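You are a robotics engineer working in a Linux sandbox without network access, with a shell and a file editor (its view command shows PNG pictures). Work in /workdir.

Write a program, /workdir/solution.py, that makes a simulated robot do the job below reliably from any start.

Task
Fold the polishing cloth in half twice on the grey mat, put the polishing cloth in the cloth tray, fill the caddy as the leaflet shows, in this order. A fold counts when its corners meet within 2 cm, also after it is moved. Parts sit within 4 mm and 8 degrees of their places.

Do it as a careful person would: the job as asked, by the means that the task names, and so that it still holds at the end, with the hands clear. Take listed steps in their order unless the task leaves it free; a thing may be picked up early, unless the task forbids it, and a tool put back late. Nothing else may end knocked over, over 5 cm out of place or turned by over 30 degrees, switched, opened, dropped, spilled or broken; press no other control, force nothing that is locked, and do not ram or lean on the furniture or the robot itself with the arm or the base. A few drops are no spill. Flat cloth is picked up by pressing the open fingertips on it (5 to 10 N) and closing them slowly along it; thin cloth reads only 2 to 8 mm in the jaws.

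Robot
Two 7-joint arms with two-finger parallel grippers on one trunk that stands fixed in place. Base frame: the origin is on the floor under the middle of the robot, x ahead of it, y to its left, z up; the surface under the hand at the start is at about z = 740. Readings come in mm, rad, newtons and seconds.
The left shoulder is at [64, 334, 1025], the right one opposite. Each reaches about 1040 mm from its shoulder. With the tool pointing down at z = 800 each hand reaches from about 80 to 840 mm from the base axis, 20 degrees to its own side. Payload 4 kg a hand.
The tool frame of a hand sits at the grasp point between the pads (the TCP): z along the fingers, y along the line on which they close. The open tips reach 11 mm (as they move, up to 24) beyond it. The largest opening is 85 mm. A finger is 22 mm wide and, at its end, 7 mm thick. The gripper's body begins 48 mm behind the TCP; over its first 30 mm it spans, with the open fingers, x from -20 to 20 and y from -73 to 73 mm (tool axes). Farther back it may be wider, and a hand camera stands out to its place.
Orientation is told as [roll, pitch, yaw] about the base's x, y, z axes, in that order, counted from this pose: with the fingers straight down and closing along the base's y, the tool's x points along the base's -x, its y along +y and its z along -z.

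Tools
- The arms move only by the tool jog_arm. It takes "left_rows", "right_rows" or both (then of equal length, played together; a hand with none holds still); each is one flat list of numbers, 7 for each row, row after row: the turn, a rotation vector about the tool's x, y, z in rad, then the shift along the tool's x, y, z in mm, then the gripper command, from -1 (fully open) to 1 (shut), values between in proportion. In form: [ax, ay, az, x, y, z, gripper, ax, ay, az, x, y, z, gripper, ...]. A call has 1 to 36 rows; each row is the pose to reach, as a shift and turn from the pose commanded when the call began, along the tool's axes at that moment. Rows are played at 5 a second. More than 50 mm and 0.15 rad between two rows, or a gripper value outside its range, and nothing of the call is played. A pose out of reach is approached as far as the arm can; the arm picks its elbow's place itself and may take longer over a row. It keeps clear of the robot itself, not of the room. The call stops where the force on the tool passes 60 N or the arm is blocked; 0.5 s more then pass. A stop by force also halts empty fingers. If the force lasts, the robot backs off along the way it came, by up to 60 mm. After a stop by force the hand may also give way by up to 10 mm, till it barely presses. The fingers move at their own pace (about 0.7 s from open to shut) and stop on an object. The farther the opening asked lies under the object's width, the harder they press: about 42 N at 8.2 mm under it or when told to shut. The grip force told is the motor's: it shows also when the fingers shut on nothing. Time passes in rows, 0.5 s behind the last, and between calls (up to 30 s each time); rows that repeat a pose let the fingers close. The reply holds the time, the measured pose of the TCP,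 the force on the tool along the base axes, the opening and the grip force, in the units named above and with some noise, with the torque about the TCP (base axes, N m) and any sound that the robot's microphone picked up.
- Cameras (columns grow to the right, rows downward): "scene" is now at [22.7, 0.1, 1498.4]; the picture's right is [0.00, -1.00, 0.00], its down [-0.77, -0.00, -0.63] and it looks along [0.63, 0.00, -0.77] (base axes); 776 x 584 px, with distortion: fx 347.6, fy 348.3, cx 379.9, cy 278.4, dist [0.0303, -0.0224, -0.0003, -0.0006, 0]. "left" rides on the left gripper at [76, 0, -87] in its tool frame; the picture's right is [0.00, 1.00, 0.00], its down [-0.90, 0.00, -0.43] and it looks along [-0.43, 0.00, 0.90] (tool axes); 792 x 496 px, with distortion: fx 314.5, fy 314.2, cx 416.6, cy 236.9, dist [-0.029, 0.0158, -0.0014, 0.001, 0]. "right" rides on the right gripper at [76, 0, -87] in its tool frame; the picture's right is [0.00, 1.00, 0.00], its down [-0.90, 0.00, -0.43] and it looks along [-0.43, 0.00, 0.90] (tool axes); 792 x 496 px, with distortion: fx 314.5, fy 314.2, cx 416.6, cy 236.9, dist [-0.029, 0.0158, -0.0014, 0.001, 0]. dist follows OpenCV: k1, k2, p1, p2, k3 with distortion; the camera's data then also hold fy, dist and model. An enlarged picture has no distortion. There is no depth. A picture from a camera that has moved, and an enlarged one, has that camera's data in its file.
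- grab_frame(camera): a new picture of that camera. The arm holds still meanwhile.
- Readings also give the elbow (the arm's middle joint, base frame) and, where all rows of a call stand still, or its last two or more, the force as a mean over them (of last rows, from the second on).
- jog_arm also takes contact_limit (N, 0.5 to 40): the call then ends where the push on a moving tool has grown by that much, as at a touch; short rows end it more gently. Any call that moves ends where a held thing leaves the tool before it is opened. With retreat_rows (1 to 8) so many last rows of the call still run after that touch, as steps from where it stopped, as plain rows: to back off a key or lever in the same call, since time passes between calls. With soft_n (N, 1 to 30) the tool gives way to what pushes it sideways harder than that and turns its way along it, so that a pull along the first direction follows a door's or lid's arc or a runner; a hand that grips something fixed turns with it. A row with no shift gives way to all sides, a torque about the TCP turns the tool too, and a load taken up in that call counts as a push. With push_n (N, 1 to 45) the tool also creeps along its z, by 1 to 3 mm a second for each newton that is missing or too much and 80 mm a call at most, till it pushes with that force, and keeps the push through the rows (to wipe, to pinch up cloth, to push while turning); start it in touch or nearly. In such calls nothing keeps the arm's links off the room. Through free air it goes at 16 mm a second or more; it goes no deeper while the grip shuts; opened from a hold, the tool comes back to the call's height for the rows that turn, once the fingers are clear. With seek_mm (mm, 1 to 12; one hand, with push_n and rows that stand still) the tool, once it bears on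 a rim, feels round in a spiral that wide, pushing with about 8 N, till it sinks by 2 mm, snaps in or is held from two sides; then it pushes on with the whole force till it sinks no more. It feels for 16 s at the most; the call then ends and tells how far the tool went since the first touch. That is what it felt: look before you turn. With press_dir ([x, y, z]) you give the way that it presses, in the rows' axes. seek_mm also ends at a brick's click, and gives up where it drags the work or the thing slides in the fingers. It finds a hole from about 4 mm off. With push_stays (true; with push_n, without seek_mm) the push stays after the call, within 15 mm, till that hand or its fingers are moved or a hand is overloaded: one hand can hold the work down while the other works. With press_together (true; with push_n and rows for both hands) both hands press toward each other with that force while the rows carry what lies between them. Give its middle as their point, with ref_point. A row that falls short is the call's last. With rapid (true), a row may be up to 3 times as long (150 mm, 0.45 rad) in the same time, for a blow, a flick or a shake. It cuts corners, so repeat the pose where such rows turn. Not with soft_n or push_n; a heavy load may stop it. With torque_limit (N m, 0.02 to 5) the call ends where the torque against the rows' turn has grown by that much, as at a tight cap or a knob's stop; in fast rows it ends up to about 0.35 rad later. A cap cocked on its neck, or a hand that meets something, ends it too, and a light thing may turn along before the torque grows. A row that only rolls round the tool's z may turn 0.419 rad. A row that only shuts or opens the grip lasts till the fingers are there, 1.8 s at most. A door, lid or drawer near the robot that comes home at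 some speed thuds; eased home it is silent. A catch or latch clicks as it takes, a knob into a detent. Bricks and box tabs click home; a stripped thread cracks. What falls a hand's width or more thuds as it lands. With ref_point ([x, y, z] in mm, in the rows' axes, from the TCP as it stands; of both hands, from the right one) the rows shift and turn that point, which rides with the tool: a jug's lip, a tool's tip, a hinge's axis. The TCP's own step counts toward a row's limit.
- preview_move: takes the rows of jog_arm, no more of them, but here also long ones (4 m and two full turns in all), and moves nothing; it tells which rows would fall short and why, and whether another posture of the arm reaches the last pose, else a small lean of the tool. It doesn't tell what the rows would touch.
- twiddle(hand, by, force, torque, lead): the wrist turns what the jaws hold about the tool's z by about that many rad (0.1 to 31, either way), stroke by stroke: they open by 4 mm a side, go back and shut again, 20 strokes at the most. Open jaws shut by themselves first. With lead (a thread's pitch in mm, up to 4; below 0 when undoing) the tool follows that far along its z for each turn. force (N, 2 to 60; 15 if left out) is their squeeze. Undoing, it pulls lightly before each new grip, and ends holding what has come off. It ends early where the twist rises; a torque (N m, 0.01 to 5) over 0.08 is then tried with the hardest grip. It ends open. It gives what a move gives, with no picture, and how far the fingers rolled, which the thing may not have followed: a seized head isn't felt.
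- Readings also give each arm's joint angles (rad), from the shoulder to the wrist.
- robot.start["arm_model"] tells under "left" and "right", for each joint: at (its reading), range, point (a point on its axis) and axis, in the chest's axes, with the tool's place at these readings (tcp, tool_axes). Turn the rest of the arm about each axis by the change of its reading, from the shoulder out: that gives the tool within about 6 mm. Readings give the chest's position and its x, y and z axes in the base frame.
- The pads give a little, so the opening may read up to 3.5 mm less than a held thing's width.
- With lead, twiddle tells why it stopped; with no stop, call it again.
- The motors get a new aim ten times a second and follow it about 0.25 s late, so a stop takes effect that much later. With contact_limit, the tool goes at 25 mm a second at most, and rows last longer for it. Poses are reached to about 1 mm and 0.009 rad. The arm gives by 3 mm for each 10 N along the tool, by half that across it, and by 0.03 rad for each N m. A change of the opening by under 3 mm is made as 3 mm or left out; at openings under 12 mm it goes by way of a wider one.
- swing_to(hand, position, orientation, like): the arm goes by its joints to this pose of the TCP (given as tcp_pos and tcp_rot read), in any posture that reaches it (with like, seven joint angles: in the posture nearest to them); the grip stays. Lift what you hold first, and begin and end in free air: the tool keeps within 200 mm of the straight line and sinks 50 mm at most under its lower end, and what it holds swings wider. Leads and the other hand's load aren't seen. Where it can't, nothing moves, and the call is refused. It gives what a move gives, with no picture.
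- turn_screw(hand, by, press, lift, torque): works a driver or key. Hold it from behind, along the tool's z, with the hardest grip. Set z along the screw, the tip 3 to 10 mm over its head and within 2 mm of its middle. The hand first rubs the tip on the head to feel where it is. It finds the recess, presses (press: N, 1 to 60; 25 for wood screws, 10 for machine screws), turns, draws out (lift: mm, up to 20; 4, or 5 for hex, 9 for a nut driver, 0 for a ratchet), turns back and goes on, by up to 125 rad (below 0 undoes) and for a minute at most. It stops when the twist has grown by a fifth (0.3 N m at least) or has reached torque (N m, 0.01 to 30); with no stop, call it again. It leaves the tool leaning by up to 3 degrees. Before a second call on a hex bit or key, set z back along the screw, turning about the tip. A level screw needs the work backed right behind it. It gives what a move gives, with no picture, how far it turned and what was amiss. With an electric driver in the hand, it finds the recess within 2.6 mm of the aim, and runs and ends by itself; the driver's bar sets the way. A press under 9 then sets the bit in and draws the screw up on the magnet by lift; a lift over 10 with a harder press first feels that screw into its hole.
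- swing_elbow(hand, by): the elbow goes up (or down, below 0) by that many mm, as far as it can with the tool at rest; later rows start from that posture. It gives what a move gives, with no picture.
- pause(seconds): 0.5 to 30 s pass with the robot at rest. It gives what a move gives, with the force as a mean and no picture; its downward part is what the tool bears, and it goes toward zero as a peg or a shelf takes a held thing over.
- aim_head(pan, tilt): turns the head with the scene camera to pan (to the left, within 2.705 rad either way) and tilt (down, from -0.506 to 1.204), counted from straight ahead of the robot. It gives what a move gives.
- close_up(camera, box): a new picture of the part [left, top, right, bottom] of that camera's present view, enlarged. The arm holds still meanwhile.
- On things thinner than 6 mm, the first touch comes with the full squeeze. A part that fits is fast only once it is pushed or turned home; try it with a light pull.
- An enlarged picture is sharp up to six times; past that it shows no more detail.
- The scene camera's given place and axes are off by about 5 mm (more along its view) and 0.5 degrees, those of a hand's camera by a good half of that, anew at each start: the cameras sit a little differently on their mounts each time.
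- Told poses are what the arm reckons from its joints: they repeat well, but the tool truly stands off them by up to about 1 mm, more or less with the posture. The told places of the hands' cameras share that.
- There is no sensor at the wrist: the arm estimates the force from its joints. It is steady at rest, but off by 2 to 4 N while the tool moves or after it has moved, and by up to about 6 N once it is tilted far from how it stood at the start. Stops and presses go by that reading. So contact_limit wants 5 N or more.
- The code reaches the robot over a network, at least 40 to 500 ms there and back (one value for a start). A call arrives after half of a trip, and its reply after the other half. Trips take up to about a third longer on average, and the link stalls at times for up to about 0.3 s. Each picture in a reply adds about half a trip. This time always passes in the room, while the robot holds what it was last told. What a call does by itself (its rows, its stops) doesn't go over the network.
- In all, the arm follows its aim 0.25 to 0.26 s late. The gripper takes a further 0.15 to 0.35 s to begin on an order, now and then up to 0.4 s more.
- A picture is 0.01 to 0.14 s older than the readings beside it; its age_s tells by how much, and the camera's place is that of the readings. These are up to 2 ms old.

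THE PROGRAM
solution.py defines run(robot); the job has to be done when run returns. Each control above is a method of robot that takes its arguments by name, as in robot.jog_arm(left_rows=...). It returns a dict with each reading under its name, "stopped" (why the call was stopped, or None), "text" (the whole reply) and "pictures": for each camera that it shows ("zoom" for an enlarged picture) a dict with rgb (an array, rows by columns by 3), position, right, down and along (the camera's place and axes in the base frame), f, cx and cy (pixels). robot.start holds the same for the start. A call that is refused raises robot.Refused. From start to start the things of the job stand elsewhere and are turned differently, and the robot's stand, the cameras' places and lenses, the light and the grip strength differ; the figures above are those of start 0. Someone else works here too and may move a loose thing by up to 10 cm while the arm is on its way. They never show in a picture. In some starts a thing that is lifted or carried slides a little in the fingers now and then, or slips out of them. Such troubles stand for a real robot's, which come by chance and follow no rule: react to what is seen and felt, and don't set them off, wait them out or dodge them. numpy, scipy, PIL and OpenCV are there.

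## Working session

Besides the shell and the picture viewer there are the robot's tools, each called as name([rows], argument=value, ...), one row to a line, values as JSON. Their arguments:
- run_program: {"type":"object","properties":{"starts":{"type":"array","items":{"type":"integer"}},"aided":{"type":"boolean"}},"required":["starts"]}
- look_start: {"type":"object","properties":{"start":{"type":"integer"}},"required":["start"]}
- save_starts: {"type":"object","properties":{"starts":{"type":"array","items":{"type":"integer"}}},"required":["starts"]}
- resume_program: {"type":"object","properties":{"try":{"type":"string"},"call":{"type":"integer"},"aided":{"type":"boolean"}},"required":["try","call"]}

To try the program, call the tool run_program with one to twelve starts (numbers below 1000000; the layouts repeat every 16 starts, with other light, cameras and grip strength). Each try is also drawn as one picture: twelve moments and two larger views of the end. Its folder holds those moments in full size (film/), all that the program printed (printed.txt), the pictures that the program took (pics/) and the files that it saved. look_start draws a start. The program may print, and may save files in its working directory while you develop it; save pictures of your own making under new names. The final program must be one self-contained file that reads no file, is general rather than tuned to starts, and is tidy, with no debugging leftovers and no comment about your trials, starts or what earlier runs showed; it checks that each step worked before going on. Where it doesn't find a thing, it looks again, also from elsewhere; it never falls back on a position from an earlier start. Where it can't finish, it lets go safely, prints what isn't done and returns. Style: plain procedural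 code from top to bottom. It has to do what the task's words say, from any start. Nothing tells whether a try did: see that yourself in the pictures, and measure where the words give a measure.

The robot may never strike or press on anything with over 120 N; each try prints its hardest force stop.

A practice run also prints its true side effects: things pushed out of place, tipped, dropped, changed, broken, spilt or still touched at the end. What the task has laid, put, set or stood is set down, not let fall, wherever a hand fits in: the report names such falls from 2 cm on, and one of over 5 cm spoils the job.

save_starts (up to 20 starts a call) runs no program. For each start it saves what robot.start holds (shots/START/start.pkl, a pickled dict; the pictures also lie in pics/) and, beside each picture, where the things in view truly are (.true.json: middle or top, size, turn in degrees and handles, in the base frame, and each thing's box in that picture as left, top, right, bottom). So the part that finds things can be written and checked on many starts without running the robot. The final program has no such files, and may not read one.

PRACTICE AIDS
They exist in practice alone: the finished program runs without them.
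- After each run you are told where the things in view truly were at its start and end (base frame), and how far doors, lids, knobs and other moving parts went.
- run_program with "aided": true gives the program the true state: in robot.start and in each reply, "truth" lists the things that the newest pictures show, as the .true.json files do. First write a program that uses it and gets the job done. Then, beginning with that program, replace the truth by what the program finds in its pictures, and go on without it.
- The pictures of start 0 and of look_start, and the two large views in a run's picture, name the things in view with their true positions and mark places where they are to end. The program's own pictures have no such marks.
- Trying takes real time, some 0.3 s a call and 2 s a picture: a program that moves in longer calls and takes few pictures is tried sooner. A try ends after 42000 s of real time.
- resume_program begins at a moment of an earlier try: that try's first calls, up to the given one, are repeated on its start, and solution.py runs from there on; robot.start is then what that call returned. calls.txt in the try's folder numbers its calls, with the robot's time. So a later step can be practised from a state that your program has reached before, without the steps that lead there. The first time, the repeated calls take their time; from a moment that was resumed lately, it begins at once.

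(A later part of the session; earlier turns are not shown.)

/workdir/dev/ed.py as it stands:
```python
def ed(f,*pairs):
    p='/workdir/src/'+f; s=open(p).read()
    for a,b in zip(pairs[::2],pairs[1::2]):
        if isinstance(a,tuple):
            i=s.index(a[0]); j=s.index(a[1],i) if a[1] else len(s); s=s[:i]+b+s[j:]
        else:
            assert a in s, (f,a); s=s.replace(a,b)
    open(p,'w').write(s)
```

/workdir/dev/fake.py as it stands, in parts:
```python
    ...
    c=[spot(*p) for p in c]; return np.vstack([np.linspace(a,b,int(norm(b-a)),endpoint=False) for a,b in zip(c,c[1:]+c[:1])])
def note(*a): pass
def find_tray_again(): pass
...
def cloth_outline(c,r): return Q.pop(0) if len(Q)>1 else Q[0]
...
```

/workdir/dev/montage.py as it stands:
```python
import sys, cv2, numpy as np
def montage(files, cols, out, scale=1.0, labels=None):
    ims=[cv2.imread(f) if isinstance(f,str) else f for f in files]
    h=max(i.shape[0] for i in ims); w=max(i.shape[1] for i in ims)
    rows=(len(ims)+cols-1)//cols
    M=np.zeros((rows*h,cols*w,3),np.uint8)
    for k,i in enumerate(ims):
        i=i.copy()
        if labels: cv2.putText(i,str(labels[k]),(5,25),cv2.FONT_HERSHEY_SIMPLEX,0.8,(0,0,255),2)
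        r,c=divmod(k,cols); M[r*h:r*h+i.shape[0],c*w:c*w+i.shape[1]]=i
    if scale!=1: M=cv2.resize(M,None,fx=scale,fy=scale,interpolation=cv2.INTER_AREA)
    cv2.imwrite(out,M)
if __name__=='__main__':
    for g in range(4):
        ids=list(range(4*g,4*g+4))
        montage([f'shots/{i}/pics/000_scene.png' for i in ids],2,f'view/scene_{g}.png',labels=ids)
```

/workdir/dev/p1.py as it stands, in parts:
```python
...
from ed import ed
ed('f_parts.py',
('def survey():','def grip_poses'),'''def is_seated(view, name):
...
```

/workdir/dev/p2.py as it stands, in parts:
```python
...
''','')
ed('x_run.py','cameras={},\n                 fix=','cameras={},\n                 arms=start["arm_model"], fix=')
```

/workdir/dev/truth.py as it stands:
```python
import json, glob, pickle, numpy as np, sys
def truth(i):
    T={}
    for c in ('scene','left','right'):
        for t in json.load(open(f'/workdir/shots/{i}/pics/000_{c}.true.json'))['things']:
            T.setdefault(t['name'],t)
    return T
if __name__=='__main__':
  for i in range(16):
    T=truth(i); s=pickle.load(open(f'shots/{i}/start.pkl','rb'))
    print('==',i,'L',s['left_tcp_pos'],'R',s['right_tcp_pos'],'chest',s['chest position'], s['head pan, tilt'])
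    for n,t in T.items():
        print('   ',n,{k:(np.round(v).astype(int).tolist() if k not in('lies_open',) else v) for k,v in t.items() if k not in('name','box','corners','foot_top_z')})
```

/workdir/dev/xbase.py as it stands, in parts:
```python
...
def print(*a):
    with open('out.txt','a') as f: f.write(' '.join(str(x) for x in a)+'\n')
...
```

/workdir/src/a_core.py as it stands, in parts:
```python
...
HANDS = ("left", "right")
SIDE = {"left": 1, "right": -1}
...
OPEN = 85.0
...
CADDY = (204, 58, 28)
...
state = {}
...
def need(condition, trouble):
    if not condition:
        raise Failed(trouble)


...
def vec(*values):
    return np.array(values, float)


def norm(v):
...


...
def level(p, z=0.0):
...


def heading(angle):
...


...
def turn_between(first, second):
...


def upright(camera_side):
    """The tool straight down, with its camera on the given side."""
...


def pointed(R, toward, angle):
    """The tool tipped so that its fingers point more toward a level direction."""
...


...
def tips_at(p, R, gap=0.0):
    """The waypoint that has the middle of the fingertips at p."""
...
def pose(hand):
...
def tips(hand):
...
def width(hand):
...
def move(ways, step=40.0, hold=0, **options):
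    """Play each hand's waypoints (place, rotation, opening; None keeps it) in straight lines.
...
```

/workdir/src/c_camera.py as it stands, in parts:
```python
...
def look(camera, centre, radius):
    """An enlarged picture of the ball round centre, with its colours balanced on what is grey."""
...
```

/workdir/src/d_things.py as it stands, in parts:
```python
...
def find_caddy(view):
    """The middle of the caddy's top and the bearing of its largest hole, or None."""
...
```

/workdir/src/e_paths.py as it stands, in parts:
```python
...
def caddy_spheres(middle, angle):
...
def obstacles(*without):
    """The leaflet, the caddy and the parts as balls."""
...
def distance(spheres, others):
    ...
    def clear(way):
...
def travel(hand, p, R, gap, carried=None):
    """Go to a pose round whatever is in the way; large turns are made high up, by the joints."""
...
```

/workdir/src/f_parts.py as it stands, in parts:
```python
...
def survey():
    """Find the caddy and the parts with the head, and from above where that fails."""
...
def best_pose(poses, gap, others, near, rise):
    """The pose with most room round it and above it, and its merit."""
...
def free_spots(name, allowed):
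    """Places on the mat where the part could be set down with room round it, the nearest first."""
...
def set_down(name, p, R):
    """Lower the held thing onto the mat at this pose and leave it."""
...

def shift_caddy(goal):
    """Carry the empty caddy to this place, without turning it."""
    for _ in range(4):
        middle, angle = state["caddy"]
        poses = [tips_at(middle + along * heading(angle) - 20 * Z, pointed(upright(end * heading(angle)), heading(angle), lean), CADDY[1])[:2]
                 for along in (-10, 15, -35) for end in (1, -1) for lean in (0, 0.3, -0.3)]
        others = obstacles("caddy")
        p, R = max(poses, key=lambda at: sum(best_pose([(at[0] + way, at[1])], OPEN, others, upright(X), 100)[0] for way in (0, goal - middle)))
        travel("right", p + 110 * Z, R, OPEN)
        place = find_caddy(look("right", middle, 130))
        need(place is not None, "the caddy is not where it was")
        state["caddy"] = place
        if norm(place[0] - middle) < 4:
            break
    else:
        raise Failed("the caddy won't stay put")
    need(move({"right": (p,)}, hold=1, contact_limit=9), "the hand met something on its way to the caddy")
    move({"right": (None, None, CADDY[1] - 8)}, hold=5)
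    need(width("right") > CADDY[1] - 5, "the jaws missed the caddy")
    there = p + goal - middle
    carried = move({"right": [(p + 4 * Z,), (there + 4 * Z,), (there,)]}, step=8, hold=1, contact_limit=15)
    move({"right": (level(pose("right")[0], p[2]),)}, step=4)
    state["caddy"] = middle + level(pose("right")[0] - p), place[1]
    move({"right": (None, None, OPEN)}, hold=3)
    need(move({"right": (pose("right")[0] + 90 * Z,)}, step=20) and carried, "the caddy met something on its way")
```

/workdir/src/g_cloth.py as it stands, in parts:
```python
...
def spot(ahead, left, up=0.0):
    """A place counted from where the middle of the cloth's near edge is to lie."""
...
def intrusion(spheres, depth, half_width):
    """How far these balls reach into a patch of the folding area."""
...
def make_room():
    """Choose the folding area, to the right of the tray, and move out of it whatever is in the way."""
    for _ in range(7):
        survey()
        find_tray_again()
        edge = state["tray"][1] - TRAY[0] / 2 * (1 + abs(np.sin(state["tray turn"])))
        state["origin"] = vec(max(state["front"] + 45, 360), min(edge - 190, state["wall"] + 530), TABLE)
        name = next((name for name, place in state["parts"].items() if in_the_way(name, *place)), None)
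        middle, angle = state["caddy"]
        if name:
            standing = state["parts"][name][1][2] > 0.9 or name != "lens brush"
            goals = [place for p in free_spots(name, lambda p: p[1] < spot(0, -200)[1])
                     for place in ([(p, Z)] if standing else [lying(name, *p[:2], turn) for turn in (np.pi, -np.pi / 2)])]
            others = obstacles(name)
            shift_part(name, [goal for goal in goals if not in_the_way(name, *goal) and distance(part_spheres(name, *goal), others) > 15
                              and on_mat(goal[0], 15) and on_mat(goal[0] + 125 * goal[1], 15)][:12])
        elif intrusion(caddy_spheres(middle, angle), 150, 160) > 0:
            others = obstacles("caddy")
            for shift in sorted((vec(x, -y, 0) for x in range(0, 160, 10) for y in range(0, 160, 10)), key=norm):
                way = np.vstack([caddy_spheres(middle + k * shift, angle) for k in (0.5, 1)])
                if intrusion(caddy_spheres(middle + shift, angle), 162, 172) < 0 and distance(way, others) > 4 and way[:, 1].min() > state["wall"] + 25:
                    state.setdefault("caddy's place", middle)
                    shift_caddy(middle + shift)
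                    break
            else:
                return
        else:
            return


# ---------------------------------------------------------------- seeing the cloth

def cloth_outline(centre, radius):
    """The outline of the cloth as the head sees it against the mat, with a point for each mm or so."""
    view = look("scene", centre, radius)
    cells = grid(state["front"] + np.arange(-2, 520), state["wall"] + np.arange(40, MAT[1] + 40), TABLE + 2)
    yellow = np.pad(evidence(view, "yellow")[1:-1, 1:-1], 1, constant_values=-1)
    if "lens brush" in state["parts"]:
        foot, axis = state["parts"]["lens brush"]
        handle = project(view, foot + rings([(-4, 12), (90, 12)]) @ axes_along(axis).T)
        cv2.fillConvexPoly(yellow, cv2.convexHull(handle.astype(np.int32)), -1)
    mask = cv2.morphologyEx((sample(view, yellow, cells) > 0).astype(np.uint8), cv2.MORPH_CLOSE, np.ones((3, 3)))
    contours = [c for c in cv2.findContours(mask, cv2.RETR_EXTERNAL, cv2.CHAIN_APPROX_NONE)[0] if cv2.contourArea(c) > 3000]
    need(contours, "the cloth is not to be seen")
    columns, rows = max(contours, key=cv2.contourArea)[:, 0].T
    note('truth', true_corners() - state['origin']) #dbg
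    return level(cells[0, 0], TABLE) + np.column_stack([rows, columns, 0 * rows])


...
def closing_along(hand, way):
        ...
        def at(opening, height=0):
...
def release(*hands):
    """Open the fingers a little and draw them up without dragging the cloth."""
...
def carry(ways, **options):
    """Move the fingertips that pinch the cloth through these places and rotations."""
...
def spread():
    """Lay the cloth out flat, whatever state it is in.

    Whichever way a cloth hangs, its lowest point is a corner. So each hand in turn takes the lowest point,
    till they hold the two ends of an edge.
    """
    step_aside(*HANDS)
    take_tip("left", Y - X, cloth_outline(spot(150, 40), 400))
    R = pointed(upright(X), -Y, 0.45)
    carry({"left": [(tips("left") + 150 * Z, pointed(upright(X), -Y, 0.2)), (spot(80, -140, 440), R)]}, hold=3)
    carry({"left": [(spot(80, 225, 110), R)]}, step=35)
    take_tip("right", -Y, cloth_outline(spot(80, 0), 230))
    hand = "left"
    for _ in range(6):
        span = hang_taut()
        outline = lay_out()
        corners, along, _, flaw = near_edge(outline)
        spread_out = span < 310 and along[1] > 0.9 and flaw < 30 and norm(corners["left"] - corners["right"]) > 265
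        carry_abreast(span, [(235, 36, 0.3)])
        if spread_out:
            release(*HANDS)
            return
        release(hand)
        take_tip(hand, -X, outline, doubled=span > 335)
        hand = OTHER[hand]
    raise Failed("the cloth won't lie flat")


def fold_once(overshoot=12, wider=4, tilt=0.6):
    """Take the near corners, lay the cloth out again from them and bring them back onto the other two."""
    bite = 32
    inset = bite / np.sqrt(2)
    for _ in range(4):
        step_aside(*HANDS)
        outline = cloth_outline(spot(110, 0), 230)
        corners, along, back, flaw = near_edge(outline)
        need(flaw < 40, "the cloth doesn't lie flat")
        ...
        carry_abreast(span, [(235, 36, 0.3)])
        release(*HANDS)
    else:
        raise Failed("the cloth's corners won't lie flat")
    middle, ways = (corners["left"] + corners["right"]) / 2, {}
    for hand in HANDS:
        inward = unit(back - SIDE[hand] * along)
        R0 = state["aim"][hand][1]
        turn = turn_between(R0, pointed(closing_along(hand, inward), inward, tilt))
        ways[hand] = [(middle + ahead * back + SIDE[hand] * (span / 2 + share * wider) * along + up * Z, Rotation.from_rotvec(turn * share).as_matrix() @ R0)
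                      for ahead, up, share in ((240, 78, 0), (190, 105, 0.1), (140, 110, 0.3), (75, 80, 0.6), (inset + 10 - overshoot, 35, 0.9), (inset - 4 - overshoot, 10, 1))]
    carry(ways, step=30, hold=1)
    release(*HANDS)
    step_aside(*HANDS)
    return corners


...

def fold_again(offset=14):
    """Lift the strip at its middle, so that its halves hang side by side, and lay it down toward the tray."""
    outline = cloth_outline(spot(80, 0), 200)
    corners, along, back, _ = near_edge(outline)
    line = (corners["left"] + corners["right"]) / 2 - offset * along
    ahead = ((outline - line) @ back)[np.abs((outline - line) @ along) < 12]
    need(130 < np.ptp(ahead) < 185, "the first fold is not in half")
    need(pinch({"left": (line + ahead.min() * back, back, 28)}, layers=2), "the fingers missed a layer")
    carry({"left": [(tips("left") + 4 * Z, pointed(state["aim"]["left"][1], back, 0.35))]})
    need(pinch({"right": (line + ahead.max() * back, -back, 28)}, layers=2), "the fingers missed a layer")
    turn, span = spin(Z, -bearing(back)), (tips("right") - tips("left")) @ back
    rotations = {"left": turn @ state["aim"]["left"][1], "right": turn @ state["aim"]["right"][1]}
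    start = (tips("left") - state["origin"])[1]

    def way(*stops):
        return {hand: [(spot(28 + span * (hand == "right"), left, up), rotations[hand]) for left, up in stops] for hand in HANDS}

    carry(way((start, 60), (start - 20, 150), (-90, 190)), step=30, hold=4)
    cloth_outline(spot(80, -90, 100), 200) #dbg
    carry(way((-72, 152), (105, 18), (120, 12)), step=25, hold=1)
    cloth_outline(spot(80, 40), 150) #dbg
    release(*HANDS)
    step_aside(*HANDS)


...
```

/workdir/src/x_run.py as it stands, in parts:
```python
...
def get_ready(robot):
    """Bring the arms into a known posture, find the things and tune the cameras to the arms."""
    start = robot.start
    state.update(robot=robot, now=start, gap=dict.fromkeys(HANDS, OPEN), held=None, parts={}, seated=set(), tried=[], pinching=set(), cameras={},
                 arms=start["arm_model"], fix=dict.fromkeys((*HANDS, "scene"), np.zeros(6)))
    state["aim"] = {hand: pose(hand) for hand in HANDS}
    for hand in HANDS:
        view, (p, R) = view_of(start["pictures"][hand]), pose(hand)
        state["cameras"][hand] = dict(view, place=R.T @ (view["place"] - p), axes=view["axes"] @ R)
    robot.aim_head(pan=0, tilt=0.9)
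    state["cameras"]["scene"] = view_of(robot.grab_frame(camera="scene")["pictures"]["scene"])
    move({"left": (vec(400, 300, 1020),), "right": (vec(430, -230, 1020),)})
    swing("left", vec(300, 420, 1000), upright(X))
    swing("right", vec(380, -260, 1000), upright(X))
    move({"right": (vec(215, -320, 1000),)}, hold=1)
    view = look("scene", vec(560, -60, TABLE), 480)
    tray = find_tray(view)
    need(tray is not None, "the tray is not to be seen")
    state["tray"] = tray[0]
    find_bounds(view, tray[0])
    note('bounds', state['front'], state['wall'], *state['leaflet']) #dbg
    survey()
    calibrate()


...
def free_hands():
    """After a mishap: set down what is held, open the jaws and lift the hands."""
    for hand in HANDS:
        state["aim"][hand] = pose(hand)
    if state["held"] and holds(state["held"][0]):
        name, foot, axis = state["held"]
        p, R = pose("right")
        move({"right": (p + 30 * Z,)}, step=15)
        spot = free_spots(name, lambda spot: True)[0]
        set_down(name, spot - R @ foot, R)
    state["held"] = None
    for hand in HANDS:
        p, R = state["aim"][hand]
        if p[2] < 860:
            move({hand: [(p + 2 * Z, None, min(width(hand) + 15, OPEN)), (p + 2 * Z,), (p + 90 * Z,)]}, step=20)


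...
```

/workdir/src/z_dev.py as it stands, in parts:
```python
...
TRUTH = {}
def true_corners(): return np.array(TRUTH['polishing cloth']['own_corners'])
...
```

```bash
cd /workdir; cat dev/xh.py; cat dev/e8.py
```

```text
def begin(robot):
    state.update(robot=robot, now=robot.start if 'left_tcp_pos' in robot.start else robot.pause(seconds=.5))
    state['aim']={h:pose(h) for h in HANDS}; state['gap']={h:(OPEN if width(h)>80 else width(h) if state['now'][h+'_finger_force']<10 else 0.) for h in HANDS}; state['floor']={}
from_cam=lambda p,Xw:(lambda d:vec(p['cx']+p['f']*(d@p['right'])/(d@p['along']),p['cy']+p['f']*(d@p['down'])/(d@p['along'])))(Xw-np.array(p['position']))
def K(tag,c,half=190):
    p=state['sp']=state.get('sp') or state['robot'].grab_frame(camera='scene')['pictures']['scene']; u=from_cam(p,np.array(c,float)); s=half*p['f']/norm(c-np.array(p['position']))
    state['robot'].close_up(camera='scene',box=[int(u[0]-s*1.33),int(u[1]-s),int(u[0]+s*1.33),int(u[1]+s)])
    k=true_corners(); note('K',tag,k,TRUTH['polishing cloth']['top_z']); return k
def hz(h): state['robot'].close_up(camera=h,box=[337,235,497,335])
def rolled(h,R):
    R0=state['aim'][h][1]; q7=joints(h)[6]*JOINT_SIGN[h][6]
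    x=R0.T@R[:,0]; a=np.arctan2(x[1],x[0]); a=wrap(q7+a)-q7
    return R0@spin(Z,a/2)

def rows_for(h,c,u,cam,g,tilt,press,sweep,n):
    side=np.cross(Z,u); R=pointed(upright(side*np.sign(side@cam)),u,np.radians(tilt))
    P=lambda w,dz=0: tips_at(level(c,740-press+dz+(w/2+7)*np.sin(np.radians(tilt)))-u*(sweep*w/2+(1-sweep)*g/2),R,w)
    return [P(g,40),P(g,8),P(g)],[P(w) for w in np.linspace(g,0,n+1)[1:]]
def do_grip(rows,seq=False):
    move({h:[((state['aim'][h][0]+r[0][0][0])/2+Z*10,rolled(h,r[0][0][1]),r[0][0][2])]+r[0] for h,r in rows.items()},hold=1)
    note('F',*[state['now'][h+'_wrist_force'][2] for h in rows])
    if seq:
        for h,r in rows.items(): move({h:r[1]},hold=2)
    else: move({h:r[1] for h,r in rows.items()},hold=2)
def let_go(outs,mode,layers=1):
    A={h:tips(h) for h in outs}; Rs={h:state['aim'][h][1] for h in outs}
    if mode==0:
        move({h:(None,None,20) for h in outs},hold=1)
        move({h:[(state['aim'][h][0]+o*12+Z*14,),(state['aim'][h][0]+o*25+Z*70,None,50)] for h,o in outs.items()},step=20)
    else:
        z=740+layers*2+(3,0.5)[mode-1]
        move({h:tips_at(A[h]+o*6,Rs[h],16) for h,o in outs.items()},hold=1)
        move({h:[tips_at(level(A[h]+o*16,z),Rs[h],16),tips_at(level(A[h]+o*46,z),Rs[h],16),tips_at(level(A[h]+o*50,800),Rs[h],16)] for h,o in outs.items()},step=12)
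def park(): move({'left':(vec(470,290,920),),'right':(vec(470,-290,920),)})
def Kq():
    state['robot'].close_up(camera='scene',box=[250,200,480,373]); return true_corners()
def axes(k,i,j):
    e=unit(level(k[i]-k[j])); f=np.cross(e,Z); return e,f,{'left':unit(f-e),'right':unit(f+e)}
def R_of(h,yaw,inward,fwd):
    s=SIDE[h]; return pointed(pointed(upright(heading(s*(np.pi/2-yaw))),-s*Y,inward),X,fwd)
def both(pts,w,yc=0,**kw): return move({h:[tips_at(vec(x,yc+SIDE[h]*(w+dw),z),R_of(h,*r)) for x,z,dw,r in pts] for h in HANDS},**kw)
def rel(outs):
    move({h:(state['aim'][h][0]+Z*3,None,24) for h in outs},hold=1)
    move({h:[(state['aim'][h][0]+o*4+Z*25,None,36),(state['aim'][h][0]+o*10+Z*70,)] for h,o in outs.items()},step=20)
def pat(h,p,L,slide=None,press=1.5,cam=None):
    R=upright(SIDE[h]*Y if cam is None else cam); P=lambda q,z:tips_at(level(q,z),R,0.); z=740+1.0*L-press
    move({h:[((state['aim'][h][0]+P(p,800)[0])/2,rolled(h,R),0.),P(p,790),P(p,760),P(p,z)]},hold=2); F=state['now'][h+'_wrist_force'][2]
    q=p
    if slide is not None: q=p+slide; move({h:P(q,z)},step=5,hold=1)
    move({h:[P(q,760),P(q,830)]}); return F
sp=lambda k:round(max(norm(p-q) for p in k for q in k))
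def experiment(robot):
    begin(robot); k=Kq(); il,ir,ml,mr=0,1,3,2; F=403
    e,f,d=axes(k,il,ir)
    note('pat',pat('left',k[3]+unit(-f-e)*6,1),pat('right',k[2]+unit(-f+e)*10,1,unit(f-e)*6)); k=Kq(); note('K',k)
    a=32
    do_grip({h:rows_for(h,level(k[i])+a*d[h],d[h],X,a+12,0,2,1,6) for h,i in zip(HANDS,(il,ir))})
    o=a*.707; w=157.5-o+3; H=(0,.6,.15); M=(0.2,.3,.1)
    if not both([(F+130,830,-5,M),(F+150,1000,-5,H),(F+100,1075,0,H),(F+25,1075,0,H)],w,hold=6): return
    K('hang',vec(F,0,920),230); note('tension',state['now']['left_wrist_force'],state['now']['right_wrist_force'])
    both([(F+25,1038,0,H),(F+130,945,0,H),(F+270,820,0,M),(F+325,775,0,M)],w,step=30)
    k=K('laid',vec(F+120,0,740),200)
    e,f,d=axes(k,ml,mr); mid=level(k[ml]+k[mr])/2; ways={}
    for h in HANDS:
        s=SIDE[h]; Rend=pointed(upright(np.cross(Z,d[h])*s),d[h],.6); R0=state['aim'][h][1]; rv=Rotation.from_matrix(Rend@R0.T).as_rotvec()
        ways[h]=[tips_at(mid+f*x+s*e*w+Z*(740+z),Rotation.from_rotvec(rv*t).as_matrix()@R0) for x,z,t in ((240,75,0),(190,105,.1),(140,110,.3),(80,80,.6),(o+10,35,.9),(o-4,10,1))]
    move(ways,step=30,hold=1); k=K('held',vec(F+110,0,740),170); rel({h:-d[h] for h in HANDS}); park()
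    def E1(t): 
        k=K(t,vec(F+110,0,740),170); note('E1',t,k[il]-k[ml],k[ir]-k[mr]); return k
    k=E1('fold1')
    note('pat',pat('left',k[il]+d['left']*8,2),pat('right',k[ir]+d['right']*8,2)); k=E1('patted')
    note('slide',pat('left',k[il]+d['left']*20,2,level(k[ml]-k[il]),1),pat('right',k[ir]+d['right']*20,2,level(k[mr]-k[ir]),1)); park(); k=E1('slid')
    a2=30; e,f,d=axes(k,ml,mr); dd=d['left']; tip=level(k[il]+k[ml])/2; goal=level(k[ir]+k[mr])/2; o2=a2*.707
    do_grip({'right':rows_for('right',tip+a2*dd,dd,X,a2+16,3,2.5,1,6)}); hz('right')
    Rn=state['aim']['right'][1]; move({'right':tips_at(tips('right')+Z*4,pointed(Rn,X,.35))})
    do_grip({'left':rows_for('left',tip+f*138-e*28,-e,X,42,2,2,1,5)})
    note('W',width('left'),width('right')); Rf=state['aim']['left'][1]
    ways={h:[] for h in HANDS}; span=norm(goal-tip)+3
    for t,z in ((.1,35),(.3,90),(.5,115),(.7,88),(.88,35),(1,13)):
        ways['right'].append(tips_at(tip+f*(o2-3*t)-e*(o2+(span-2*o2)*t)+Z*(740+z),pointed(pointed(spin(Z,-np.pi/2*t)@Rn,X,.35),e,.35*t*t)))
        ways['left'].append(tips_at(tip+f*(136-3*np.sin(np.pi*t))-e*(28+(span-56)*t)+Z*(740+z),pointed(Rf,-e,-.1*t)))
    move(ways,step=30,hold=1); rel({'left':-e,'right':-d['right']}); park()
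    def E2(t,c=vec(F+110,-70,740)):
        k=K(t,c,130); note('E2',t,sp(k),k[[mr,ir,il,ml]]-level(k.mean(0),740)); return k
    k=E2('fold2'); note('pat',pat('right',k[ml]+d['right']*8,4)); park(); k=E2('patted')
    note('slide',pat('right',k[ml]+d['right']*20,4,level((k[mr]+k[ir])/2-k[ml]),0)); park(); k=E2('slid')
    if sp(k)>60: return
    dd=d['right']; tip=level(k.mean(0))
    do_grip({'right':rows_for('right',tip+a2*dd,dd,-Y,a2+20,5,2.5,1,6)}); hz('right')
    Rn=state['aim']['right'][1]; move({'right':tips_at(tips('right')+Z*4,pointed(Rn,Y,.2))})
    do_grip({'left':rows_for('left',tip+e*135+f*28,f,Y,46,4,2.5,1,6)})
    note('W',width('left'),width('right'))
    T=vec(618,300,744); w=(135-o2)/2-1; mid=(tips('left')+tips('right'))/2; Rs={'left':pointed(upright(Y),X,.3),'right':pointed(upright(heading(-np.pi/4)),X+Y,.65)}
    def carry(pts,**kw): move({h:[tips_at(p+SIDE[h]*w*Y,Rs[h]) for p in pts] for h in HANDS},**kw)
    carry([mid+vec(40,0,50),mid+vec(90,0,185)],step=30,hold=1)
    E2('lift3')
    carry([T+vec(75,8,185)],hold=4); carry([T+vec(75,8,138),T+vec(-58,8,14)],step=25,hold=1)
    rel({'left':-X,'right':-unit(X+Y)}); move({'left':(vec(470,480,920),),'right':(vec(470,-100,920),upright(-Y))})
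    k=E2('tray',T); note('pat',pat('left',k[ml]+unit(X+Y)*8,8)); move({'left':(vec(470,480,920),)}); E2('patted',T)
```

```bash
cd /workdir && cat dev/e6.py | head -120; python3 - <<'E'
exec(open('/workdir/dev/dl.py').read())
for st in range(16):
    T=truth(st); m=T['grey mat']['top']; c=T['polishing cloth']; print(st,round(m[0]-345),round(m[1]-458+675),{k:v for k,v in c.items() if k in('middle','top','size','centre')} , list(c) if st==0 else '')
E
```

```text
def begin(robot):
    state.update(robot=robot, now=robot.start if 'left_tcp_pos' in robot.start else robot.pause(seconds=.5))
    state['aim']={h:pose(h) for h in HANDS}; state['gap']={h:OPEN for h in HANDS}; state['floor']={}
from_cam=lambda p,Xw:(lambda d:vec(p['cx']+p['f']*(d@p['right'])/(d@p['along']),p['cy']+p['f']*(d@p['down'])/(d@p['along'])))(Xw-np.array(p['position']))
def K(tag,c,half=190):
    p=state['robot'].start['pictures']['scene']; u=from_cam(p,np.array(c,float)); s=half*p['f']/norm(c-np.array(p['position']))
    state['robot'].close_up(camera='scene',box=[int(u[0]-s*1.33),int(u[1]-s),int(u[0]+s*1.33),int(u[1]+s)])
    k=true_corners(); note('K',tag,k,TRUTH['polishing cloth']['top_z']); return k
def hz(h): state['robot'].close_up(camera=h,box=[257,130,577,330])
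def rolled(h,R):
    R0=state['aim'][h][1]; q7=joints(h)[6]*JOINT_SIGN[h][6]
    x=R0.T@R[:,0]; a=np.arctan2(x[1],x[0]); a=wrap(q7+a)-q7
    return R0@spin(Z,a/2)

def rows_for(h,c,u,cam,g,tilt,press,sweep,n):
    side=np.cross(Z,u); R=pointed(upright(side*np.sign(side@cam)),u,np.radians(tilt))
    P=lambda w,dz=0: tips_at(level(c,740-press+dz+(w/2+7)*np.sin(np.radians(tilt)))-u*(sweep*w/2+(1-sweep)*g/2),R,w)
    return [P(g,40),P(g,8),P(g)],[P(w) for w in np.linspace(g,0,n+1)[1:]]
def do_grip(rows,seq=False):
    move({h:[((state['aim'][h][0]+r[0][0][0])/2+Z*10,rolled(h,r[0][0][1]),r[0][0][2])]+r[0] for h,r in rows.items()},hold=1)
    note('F',*[state['now'][h+'_wrist_force'][2] for h in rows])
    if seq:
        for h,r in rows.items(): move({h:r[1]},hold=2)
    else: move({h:r[1] for h,r in rows.items()},hold=2)
def let_go(outs,mode,layers=1):
    A={h:tips(h) for h in outs}; Rs={h:state['aim'][h][1] for h in outs}
    if mode==0:
        move({h:(None,None,20) for h in outs},hold=1)
        move({h:[(state['aim'][h][0]+o*12+Z*14,),(state['aim'][h][0]+o*25+Z*70,None,50)] for h,o in outs.items()},step=20)
    else:
        z=740+layers*2+(3,0.5)[mode-1]
        move({h:tips_at(A[h]+o*6,Rs[h],16) for h,o in outs.items()},hold=1)
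        move({h:[tips_at(level(A[h]+o*16,z),Rs[h],16),tips_at(level(A[h]+o*46,z),Rs[h],16),tips_at(level(A[h]+o*50,800),Rs[h],16)] for h,o in outs.items()},step=12)
def park(): move({'left':(vec(470,290,920),),'right':(vec(470,-290,920),)})
def Kq():
    state['robot'].close_up(camera='scene',box=[250,200,480,373]); return true_corners()
def trial(groups,dirs,P,mode,cams):
    a,extra,tilt,press,sweep,n=P; k0=Kq(); tip={h:level(k0[g].mean(0)) for h,g in groups.items()}
    do_grip({h:rows_for(h,tip[h]+a*dirs[h],dirs[h],cams[h],a+extra,tilt,press,sweep,n) for h in groups},seq=sweep<1)
    for h in groups: hz(h)
    move({h:tips_at(tips(h)+Z*45+dirs[h]*15,state['aim'][h][1]) for h in groups},step=25); k1=Kq()
    rel={h:(k1[g]-tips(h))@np.column_stack([dirs[h],np.cross(Z,dirs[h]),Z]) for h,g in groups.items()}; W={h:width(h) for h in groups}
    L=len(next(iter(groups.values())))
    move({h:[tips_at(tip[h]+(a+3)*dirs[h]+Z*760,state['aim'][h][1]),tips_at(tip[h]+a*dirs[h]+Z*(742+2*L),state['aim'][h][1])] for h in groups},step=25)
    let_go({h:-dirs[h] for h in groups},mode,L); k2=Kq()
    for h,g in groups.items():
        note('T',L,P,'m',mode,h[0],'W',W[h],'rel',rel[h],'back',(k2[g]-level(tip[h],740))@np.column_stack([dirs[h],np.cross(Z,dirs[h]),Z]))
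ONE=[(25,12,0,1.5,1,5),(25,12,1,2.5,1,5),(25,12,0,2,0,1),(32,12,0,2,1,6),(32,12,0,2,0,1),(36,-8,0,2,0,1),(36,-8,0,2,1,4),(25,20,0,2.5,1,9),(25,12,-2,1,1,5)]
TWO=[(25,14,3,2,1,5),(25,14,5,2.5,1,5),(30,14,2,3,1,6),(30,14,4,2,1,11),(22,14,3,3,1,5),(28,14,4,2,0,1)]
FOUR=[(28,18,5,2,1,6),(28,18,8,2,1,6),(28,18,5,4,1,6),(34,18,5,3,1,7),(24,18,6,3,1,6),(30,18,3,4,1,6)]
def experiment(robot):
    begin(robot); v=variant()%6; k=true_corners(); F=403; yc=-5
    Rl,Rr=upright(X),upright(-Y)
    move({'left':[(vec(440,150,1000),rolled('left',Rl)),(vec(450,170,880),Rl,50)],'right':[(vec(480,-250,1000),rolled('right',Rr)),(vec(450,-100,880),Rr,50)]})
    dl,dr=-Y,unit(vec(1,-.15,0))
    for h,i,d,cam in (('right',2,dr,-Y),('left',3,dl,X)):
        for t in range(3):
            do_grip({h:rows_for(h,level(k[i])+(30+4*t)*d,d,cam,44+4*t,0,2,0,1)})
            ok=move({h:(state['aim'][h][0]+Z*30+d*10,)}) and width(h)>.8; note('first',h,t,ok,width(h))
            if ok: break
            move({h:(state['aim'][h][0]+Z*20,None,50)}); k=Kq()
        else: return
        k=Kq()
    def R_of(h,yaw,inward,fwd):
        s=SIDE[h]; return pointed(pointed(upright(heading(s*(np.pi/2-yaw))),-s*Y,inward),X,fwd)
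    def both(pts,w,**kw): return move({h:[tips_at(vec(x,yc+SIDE[h]*(w+dw),z),R_of(h,*r)) for x,z,dw,r in pts] for h in HANDS},**kw)
    H=(0,.5,.15)
    if not both([(560,900,-40,(.4,.2,.1)),(480,1070,-10,H),(F+10,1070,0,H)],134,hold=4): return
    both([(F+10,1040,0,H),(F+150,910,0,H),(F+290,790,0,(0,.2,.3)),(F+335,750,0,(0,0,.3))],134,step=30)
    let_go({h:X for h in HANDS},0); park()
    k=K('rough',vec(F+180,0,740),230); robot.pause(seconds=8); note('later',Kq())
    near=sorted(np.argsort(k[:,0])[:2],key=lambda i:-k[i,1]); il,ir=near
    ml,mr=[[j for j in ((i+1)%4,(i-1)%4) if j not in near][0] for i in near]
    def axes(k,i,j):
        e=unit(level(k[i]-k[j])); f=np.cross(e,Z); return e,f,{'left':unit(f-e),'right':unit(f+e)}
    cams={'left':X,'right':X}
    for t in range(6): trial({'left':[il],'right':[ir]},axes(Kq(),il,ir)[2],ONE[(v*3+t)%9],(t+v)%3,cams)
    k=Kq(); e,f,d=axes(k,il,ir); a=30
    do_grip({h:rows_for(h,level(k[i])+a*d[h],d[h],X,a+12,0,2,1,6) for h,i in zip(HANDS,near)})
    o=a*.707; w=157.5-o+(0,3)[v%2]; H=(0,.6,.15); M=(0.2,.3,.15)
    if not both([(F+130,830,-5,M),(F+150,1000,-5,H),(F+100,1075,0,H),(F+25,1075,0,H)],w,hold=6): return
    K('hang',vec(F,0,920),230); note('tension',state['now']['left_wrist_force'],state['now']['right_wrist_force'])
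    both([(F+25,1038,0,H),(F+130,945,0,H),(F+270,820,0,M),(F+325,775,0,M)],w,step=30)
    k=K('laid',vec(F+120,0,740),200)
    e,f,d=axes(k,ml,mr); mid=level(k[ml]+k[mr])/2; ways={}
    for h in HANDS:
        s=SIDE[h]; Rend=pointed(upright(np.cross(Z,d[h])*s),d[h],.1); R0=state['aim'][h][1]; rv=Rotation.from_matrix(Rend@R0.T).as_rotvec()
        ways[h]=[tips_at(mid+f*x+s*e*w+Z*(740+z),Rotation.from_rotvec(rv*t).as_matrix()@R0) for x,z,t in ((240,75,0),(190,105,.1),(140,110,.3),(80,80,.6),(o+10,35,.9),(o-3,7,1))]
    move(ways,step=30,hold=1); let_go({h:-d[h] for h in HANDS},1+v%2,2); park()
    k=K('fold1',vec(F+110,0,740),170); note('E1',k[il]-k[ml],k[ir]-k[mr])
    for t in range(3): trial({'left':[ml,il],'right':[mr,ir]},axes(Kq(),ml,mr)[2],TWO[(v*3+t+v//2)%6],1+(t+v)%2,cams)
    park(); k=K('before2',vec(F+110,0,740),170); a2=28
    e,f,d=axes(k,ml,mr); dd=d['left']; tip=level(k[il]+k[ml])/2; goal=level(k[ir]+k[mr])/2; o2=a2*.707
    do_grip({'right':rows_for('right',tip+a2*dd,dd,X,a2+14,4,2.5,1,6)})
    Rn=state['aim']['right'][1]; move({'right':tips_at(tips('right')+Z*4,pointed(Rn,X,.35))})
    do_grip({'left':rows_for('left',tip+f*138-e*24,-e,X,40,2,2,1,5)})
    note('W',width('left'),width('right')); Rf=state['aim']['left'][1]
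    ways={h:[] for h in HANDS}; span=norm(goal-tip)+3
    for t,z in ((.1,35),(.3,90),(.5,115),(.7,88),(.88,35),(1,11)):
        ways['right'].append(tips_at(tip+f*(o2-3*t)-e*(o2+(span-2*o2)*t)+Z*(740+z),pointed(spin(Z,-np.pi/2*t)@Rn,X,.35-.15*t**3)))
        ways['left'].append(tips_at(tip+f*(136-3*np.sin(np.pi*t))-e*(24+(span-48)*t)+Z*(740+z),pointed(Rf,-e,-.1*t)))
    move(ways,step=30,hold=1); let_go({'left':-e,'right':-d['right']},1+v%2,4); park()
    k=K('fold2',vec(F+110,-70,740),130); sp=lambda k:round(max(norm(p-q) for p in k for q in k)); note('E2',sp(k),k[[mr,ir,il,ml]]-level(k.mean(0),740))
    if sp(k)>60: return
    for t in range(3): trial({'right':[mr,ir,il,ml]},d,FOUR[(v*3+t+v//2)%6],1+(t+v)%2,{'right':-Y})
    park(); K('end',vec(F+110,-70,740),130)
0 403 182 {'centre': [626.0, -17.0, 757.0]} ['name', 'centre', 'corners', 'top_z', 'own_corners', 'lies_open', 'box']
1 303 182 {'centre': [484.0, -39.0, 759.0]} 
2 303 182 {'centre': [443.0, 14.0, 758.0]} 
3 403 182 {'centre': [644.0, -39.0, 760.0]} 
4 453 82 {'centre': [616.0, -192.0, 761.0]} 
5 403 182 {'centre': [625.0, -4.0, 758.0]} 
6 303 182 {'centre': [527.0, -50.0, 759.0]} 
7 303 182 {'centre': [526.0, 1.0, 758.0]} 
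8 253 132 {'centre': [412.0, -34.0, 760.0]} 
9 303 182 {'centre': [455.0, 22.0, 759.0]} 
10 353 182 {'centre': [512.0, 8.0, 758.0]} 
11 403 132 {'centre': [580.0, -143.0, 759.0]} 
12 403 182 {'centre': [531.0, -3.0, 763.0]} 
13 353 82 {'centre': [519.0, -161.0, 759.0]} 
14 353 132 {'centre': [563.0, -33.0, 759.0]} 
15 353 182 {'centre': [548.0, -61.0, 758.0]} 
```

```bash
cd /workdir && python3 - <<'E'
exec(open('dev/ed.py').read())
ed('g_cloth.py',
'''    R = pointed(upright(X), -Y, 0.45)
    carry({"left": [(tips("left") + 150 * Z, pointed(upright(X), -Y, 0.2)), (spot(80, -140, 440), R)]}, hold=3)
    carry({"left": [(spot(80, 225, 110), R)]}, step=35)
''','''    carry({"left": [(tips("left") + vec(-30, 0, 120), pointed(upright(X), -Y, 0.35)), (spot(50, -140, 440), pointed(upright(X), -Y, 0.9))]}, hold=3)
    carry({"left": [(spot(80, 225, 110), pointed(upright(X), -Y, 0.45))]}, step=35)
''',
'turn = turn_between(R0, pointed(closing_along(hand, inward), inward, tilt))','turn = turn_between(R0, pointed(closing_along(hand, inward), 0.25 * back - SIDE[hand] * along, tilt))',
'wider=4, tilt=0.6','wider=4, tilt=0.5')
E
sed -i 's/for F,E in .*/for F,E in ((253,135),(303,185),(353,185),(353,135),(353,85),(403,185),(403,135),(453,85)):/' dev/fake.py; python3 dev/fake.py
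```

```text
   BAD fold_again left [ 19. -14.  24.] z [ 0.38  0.   -0.92] x [-0.  1. -0.] q [ 1.28  0.79  0.27  1.87  0.45  0.36 -3.09] room 0.2 e 0
   BAD fold_again left [ 19. -24. 127.] z [ 0.38  0.   -0.92] x [-0.  1. -0.] q [ 1.    0.6  -0.16  1.76  0.69  0.74  3.08] room -0.05 e 0
   BAD fold_again left [ 19. -33. 144.] z [ 0.38  0.   -0.92] x [-0.  1. -0.] q [ 1.12  0.57  0.    1.72  0.53  0.74 -3.06] room -0.01 e 0
   BAD step_aside left [ 12. 135. 114.] z [ 0.35 -0.02 -0.93] x [0.13 0.99 0.02] q [ 0.85  0.39 -0.02  2.23  0.8   0.38  3.24] room 0.02 e 0
253 135 0 65 95 126 143
   BAD fold_again left [ 19. -14.  24.] z [ 0.38  0.   -0.92] x [-0.  1. -0.] q [ 1.24  0.74  0.28  2.02  0.62  0.25 -3.21] room 0.19 e 0
   BAD fold_again left [ 19. -29. 149.] z [ 0.38  0.   -0.92] x [-0.  1. -0.] q [ 0.88  0.5  -0.26  1.87  0.73  0.74  3.08] room -0.01 e 0
   BAD fold_again left [ 19. -33. 144.] z [ 0.38  0.   -0.92] x [-0.  1. -0.] q [ 1.07  0.49  0.    1.87  0.57  0.66 -3.07] room -0.03 e 0
   BAD step_aside left [ 12. 135. 114.] z [ 0.35 -0.02 -0.93] x [0.13 0.99 0.02] q [ 0.73  0.33 -0.03  2.34  0.91  0.3   3.23] room 0.01 e 0
303 185 1 65 95 127 144
353 185 1 65 96 127 144
353 135 0 65 95 126 143
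353 85 0 65 95 127 143
403 185 0 65 95 127 143
403 135 0 65 95 127 143
453 85 0 65 95 127 143
step_aside   wall=96.35@303/185 lim=0.01@303/185 j4=0.59@403/185 j6=0.08@253/135 err=0.00@403/185 sep=11.39@453/85 dq=6.06@253/135 t=8.20@453/85
pinch        wall=113.38@303/185 lim=0.18@353/185 j4=0.73@453/85 j6=0.24@353/185 err=0.00@453/85 sep=19.90@453/85 dq=0.27@303/185 t=32.60@453/85
spread       wall=113.38@303/185 lim=0.46@253/135 j4=0.74@453/85 j6=0.57@303/185 err=0.00@453/85 sep=110.44@353/185 dq=0.24@453/85 t=7.00@453/85
hang_taut    wall=84.72@303/185 lim=0.48@453/85 j4=1.07@453/85 j6=0.56@303/185 err=0.00@453/85 sep=203.69@253/135 dq=0.16@303/185 t=10.40@453/85
lay_out      wall=87.22@303/185 lim=0.42@303/185 j4=0.49@453/85 j6=0.69@253/135 err=0.00@453/85 sep=256.74@303/185 dq=0.16@453/85 t=10.00@453/85
release      wall=67.23@403/185 lim=0.02@253/135 j4=0.59@403/185 j6=-0.19@253/135 err=0.00@303/185 sep=11.39@453/85 dq=0.21@303/185 t=7.00@453/85
fold_once    wall=64.57@403/185 lim=0.08@303/185 j4=0.58@453/85 j6=-0.20@253/135 err=0.00@303/185 sep=194.97@303/185 dq=0.44@303/185 t=7.00@453/85
fold_again   wall=125.50@253/135 lim=-0.07@303/185 j4=0.68@403/185 j6=-0.20@303/185 err=0.00@303/185 sep=-30.12@453/85 dq=6.23@253/135 t=6.00@453/85
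put_in_tray  wall=125.50@353/85 lim=0.44@253/135 j4=1.14@453/85 j6=0.39@253/135 err=0.00@353/85 sep=337.95@303/185 dq=0.14@303/185 t=4.80@453/85
```

```bash
cd /workdir && python3 - <<'E'
exec(open('dev/ed.py').read())
ed('g_cloth.py',
'''carry({"left": [(tips("left") + 4 * Z, pointed(state["aim"]["left"][1], back, 0.35))]})''',
'''carry({"left": [(tips("left") + 7 * Z, pointed(state["aim"]["left"][1], 0.2 * back - along, 0.55))]})''',
'def fold_again(offset=14):','def fold_again(offset=14, drag=0):',
'(start - 20, 150), (-90, 190)), step=30, hold=4)','(start - 20, 150), (-90 - drag, 190)), step=30, hold=4)',
'''    cloth_outline(spot(80, -90, 100), 200) #dbg
    carry(way((-72, 152), (105, 18), (120, 12)), step=25, hold=1)
    cloth_outline(spot(80, 40), 150) #dbg
''','''    snap('hang2', spot(80, -90, 100), 160) #dbg
    carry(way((-72 - drag, 152), (-46, 130), (105, 20), (120, 14)), step=25, hold=1)
    snap('laid2', spot(80, 40), 150) #dbg
''',
"    note('truth', true_corners() - state['origin']) #dbg\n","    note('truth', true_corners() - state['origin'] if TRUTH else 0) #dbg\n",
('''        elif intrusion(caddy_spheres(middle, angle), 150, 160) > 0:''','''

# ---------------------------------------------------------------- seeing the cloth'''),
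'''        elif intrusion(caddy_spheres(middle, angle), 150, 160) > 0:
            shifts = sorted((vec(x, -y, 0) for x in range(0, 160, 10) for y in range(0, 160, 10)), key=norm)
            if not shift_caddy([shift for shift in shifts if intrusion(caddy_spheres(middle + shift, angle), 162, 172) < 0]):
                return
        else:
            return


def return_caddy():
    """Carry the caddy back if it had to make way for the cloth."""
    for _ in range(3):
        if norm(state["caddy shift"]) > 20:
            survey()
            shift_caddy([-share * state["caddy shift"] for share in (1, 0.8, 0.6)])
''')
ed('f_parts.py',('def shift_caddy(goal):',None),'''def shift_caddy(shifts):
    """Carry the empty caddy by the first of these shifts whose way is clear. Returns whether there was one."""
    (middle, angle), others = state["caddy"], obstacles("caddy")
    for shift in shifts:
        way = np.vstack([caddy_spheres(middle + k * shift, angle) for k in (0.5, 1)])
        if distance(way, others) > 4 and way[:, 1].min() > state["wall"] + 25:
            break
    else:
        return False
    poses = [tips_at(middle + along * heading(angle) - 20 * Z, pointed(upright(end * heading(angle)), heading(angle), lean), CADDY[1])[:2]
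             for along in (-10, 15, -35) for end in (1, -1) for lean in (0, 0.3, -0.3)]
    p, R = max(poses, key=lambda at: sum(best_pose([(at[0] + way, at[1])], OPEN, others, upright(X), 100)[0] for way in (0, shift)))
    travel("right", p + 110 * Z, R, OPEN)
    place = find_caddy(look("right", middle, 130))
    if place is None or norm(place[0] - middle) > 4:
        return True
    need(move({"right": (p,)}, hold=1, contact_limit=9), "the hand met something on its way to the caddy")
    move({"right": (None, None, CADDY[1] - 8)}, hold=5)
    need(width("right") > CADDY[1] - 5, "the jaws missed the caddy")
    carried = move({"right": [(p + 4 * Z,), (p + shift + 4 * Z,), (p + shift,)]}, step=8, hold=1, contact_limit=15)
    move({"right": (level(pose("right")[0], p[2]),)}, step=4)
    shift = level(pose("right")[0] - p)
    state["caddy"], state["caddy shift"] = (middle + shift, place[1]), state["caddy shift"] + shift
    move({"right": (None, None, OPEN)}, hold=3)
    need(move({"right": (pose("right")[0] + 90 * Z,)}, step=20) and carried, "the caddy met something on its way")
    return True
''')
ed('x_run.py','''    state["aim"] = {hand: pose(hand) for hand in HANDS}
    for hand in HANDS:
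        view,''','''    state["aim"], state["caddy shift"] = {hand: pose(hand) for hand in HANDS}, np.zeros(3)
    for hand in HANDS:
        view,''',
'''        spot = free_spots(name, lambda spot: True)[0]
        set_down(name, spot - R @ foot, R)
    state["held"] = None
''','''        set_down(name, free_spots(name, lambda place: True)[0] - R @ foot, R)
    state["held"] = None
    if state["pinching"]:
        places = {hand: tips(hand) - state["origin"] for hand in state["pinching"]}
        move({hand: tips_at(spot(max(ahead, min(up, 200)), left, min(up, 35)), state["aim"][hand][1])
              for hand, (ahead, left, up) in places.items()}, step=20, contact_limit=10)
        release(*places)
''')
E
cat >> src/z_dev.py <<'E'
def snap(tag, c, r):
    look('scene', c, r)
    if TRUTH: note('K', tag, true_corners() - state['origin'], TRUTH['polishing cloth']['top_z'] - 740)
E
sed -i 's/^def note(\*a): pass/def note(*a): pass\ndef snap(*a): pass/' dev/fake.py; python3 dev/fake.py
```

```text
253 135 0 65 95 127 143
303 185 1 65 95 127 144
353 185 1 65 96 128 144
353 135 0 65 95 127 143
353 85 0 65 95 127 144
403 185 0 65 95 127 144
403 135 0 65 95 127 144
453 85 0 65 95 127 144
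step_aside   wall=96.35@303/185 lim=0.12@303/185 j4=0.58@403/185 j6=0.04@253/135 err=0.00@403/185 sep=27.78@303/185 dq=0.31@303/185 t=8.20@453/85
pinch        wall=113.38@303/185 lim=0.28@253/135 j4=0.73@453/85 j6=-0.27@303/185 err=0.00@453/85 sep=29.28@303/185 dq=0.27@303/185 t=32.60@453/85
spread       wall=113.38@303/185 lim=0.46@253/135 j4=0.74@453/85 j6=0.57@303/185 err=0.00@453/85 sep=110.44@353/185 dq=0.24@453/85 t=7.00@453/85
hang_taut    wall=84.72@303/185 lim=0.48@453/85 j4=1.07@453/85 j6=0.56@303/185 err=0.00@453/85 sep=203.69@253/135 dq=0.16@303/185 t=10.40@453/85
lay_out      wall=87.22@303/185 lim=0.42@303/185 j4=0.49@453/85 j6=0.69@253/135 err=0.00@453/85 sep=256.74@303/185 dq=0.16@453/85 t=10.00@453/85
release      wall=67.23@403/185 lim=0.09@303/185 j4=0.58@403/185 j6=-0.23@253/135 err=0.00@303/185 sep=19.59@303/185 dq=0.15@303/185 t=7.00@453/85
fold_once    wall=64.57@403/185 lim=0.08@303/185 j4=0.58@453/85 j6=-0.20@253/135 err=0.00@303/185 sep=194.97@303/185 dq=0.44@303/185 t=7.00@453/85
fold_again   wall=125.50@253/135 lim=0.15@303/185 j4=0.68@403/185 j6=-0.27@303/185 err=0.00@453/85 sep=29.41@303/185 dq=0.25@453/85 t=6.40@453/85
put_in_tray  wall=125.50@353/85 lim=0.44@253/135 j4=1.14@453/85 j6=0.53@353/85 err=0.00@453/85 sep=337.95@303/185 dq=0.14@453/85 t=4.80@453/85
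```

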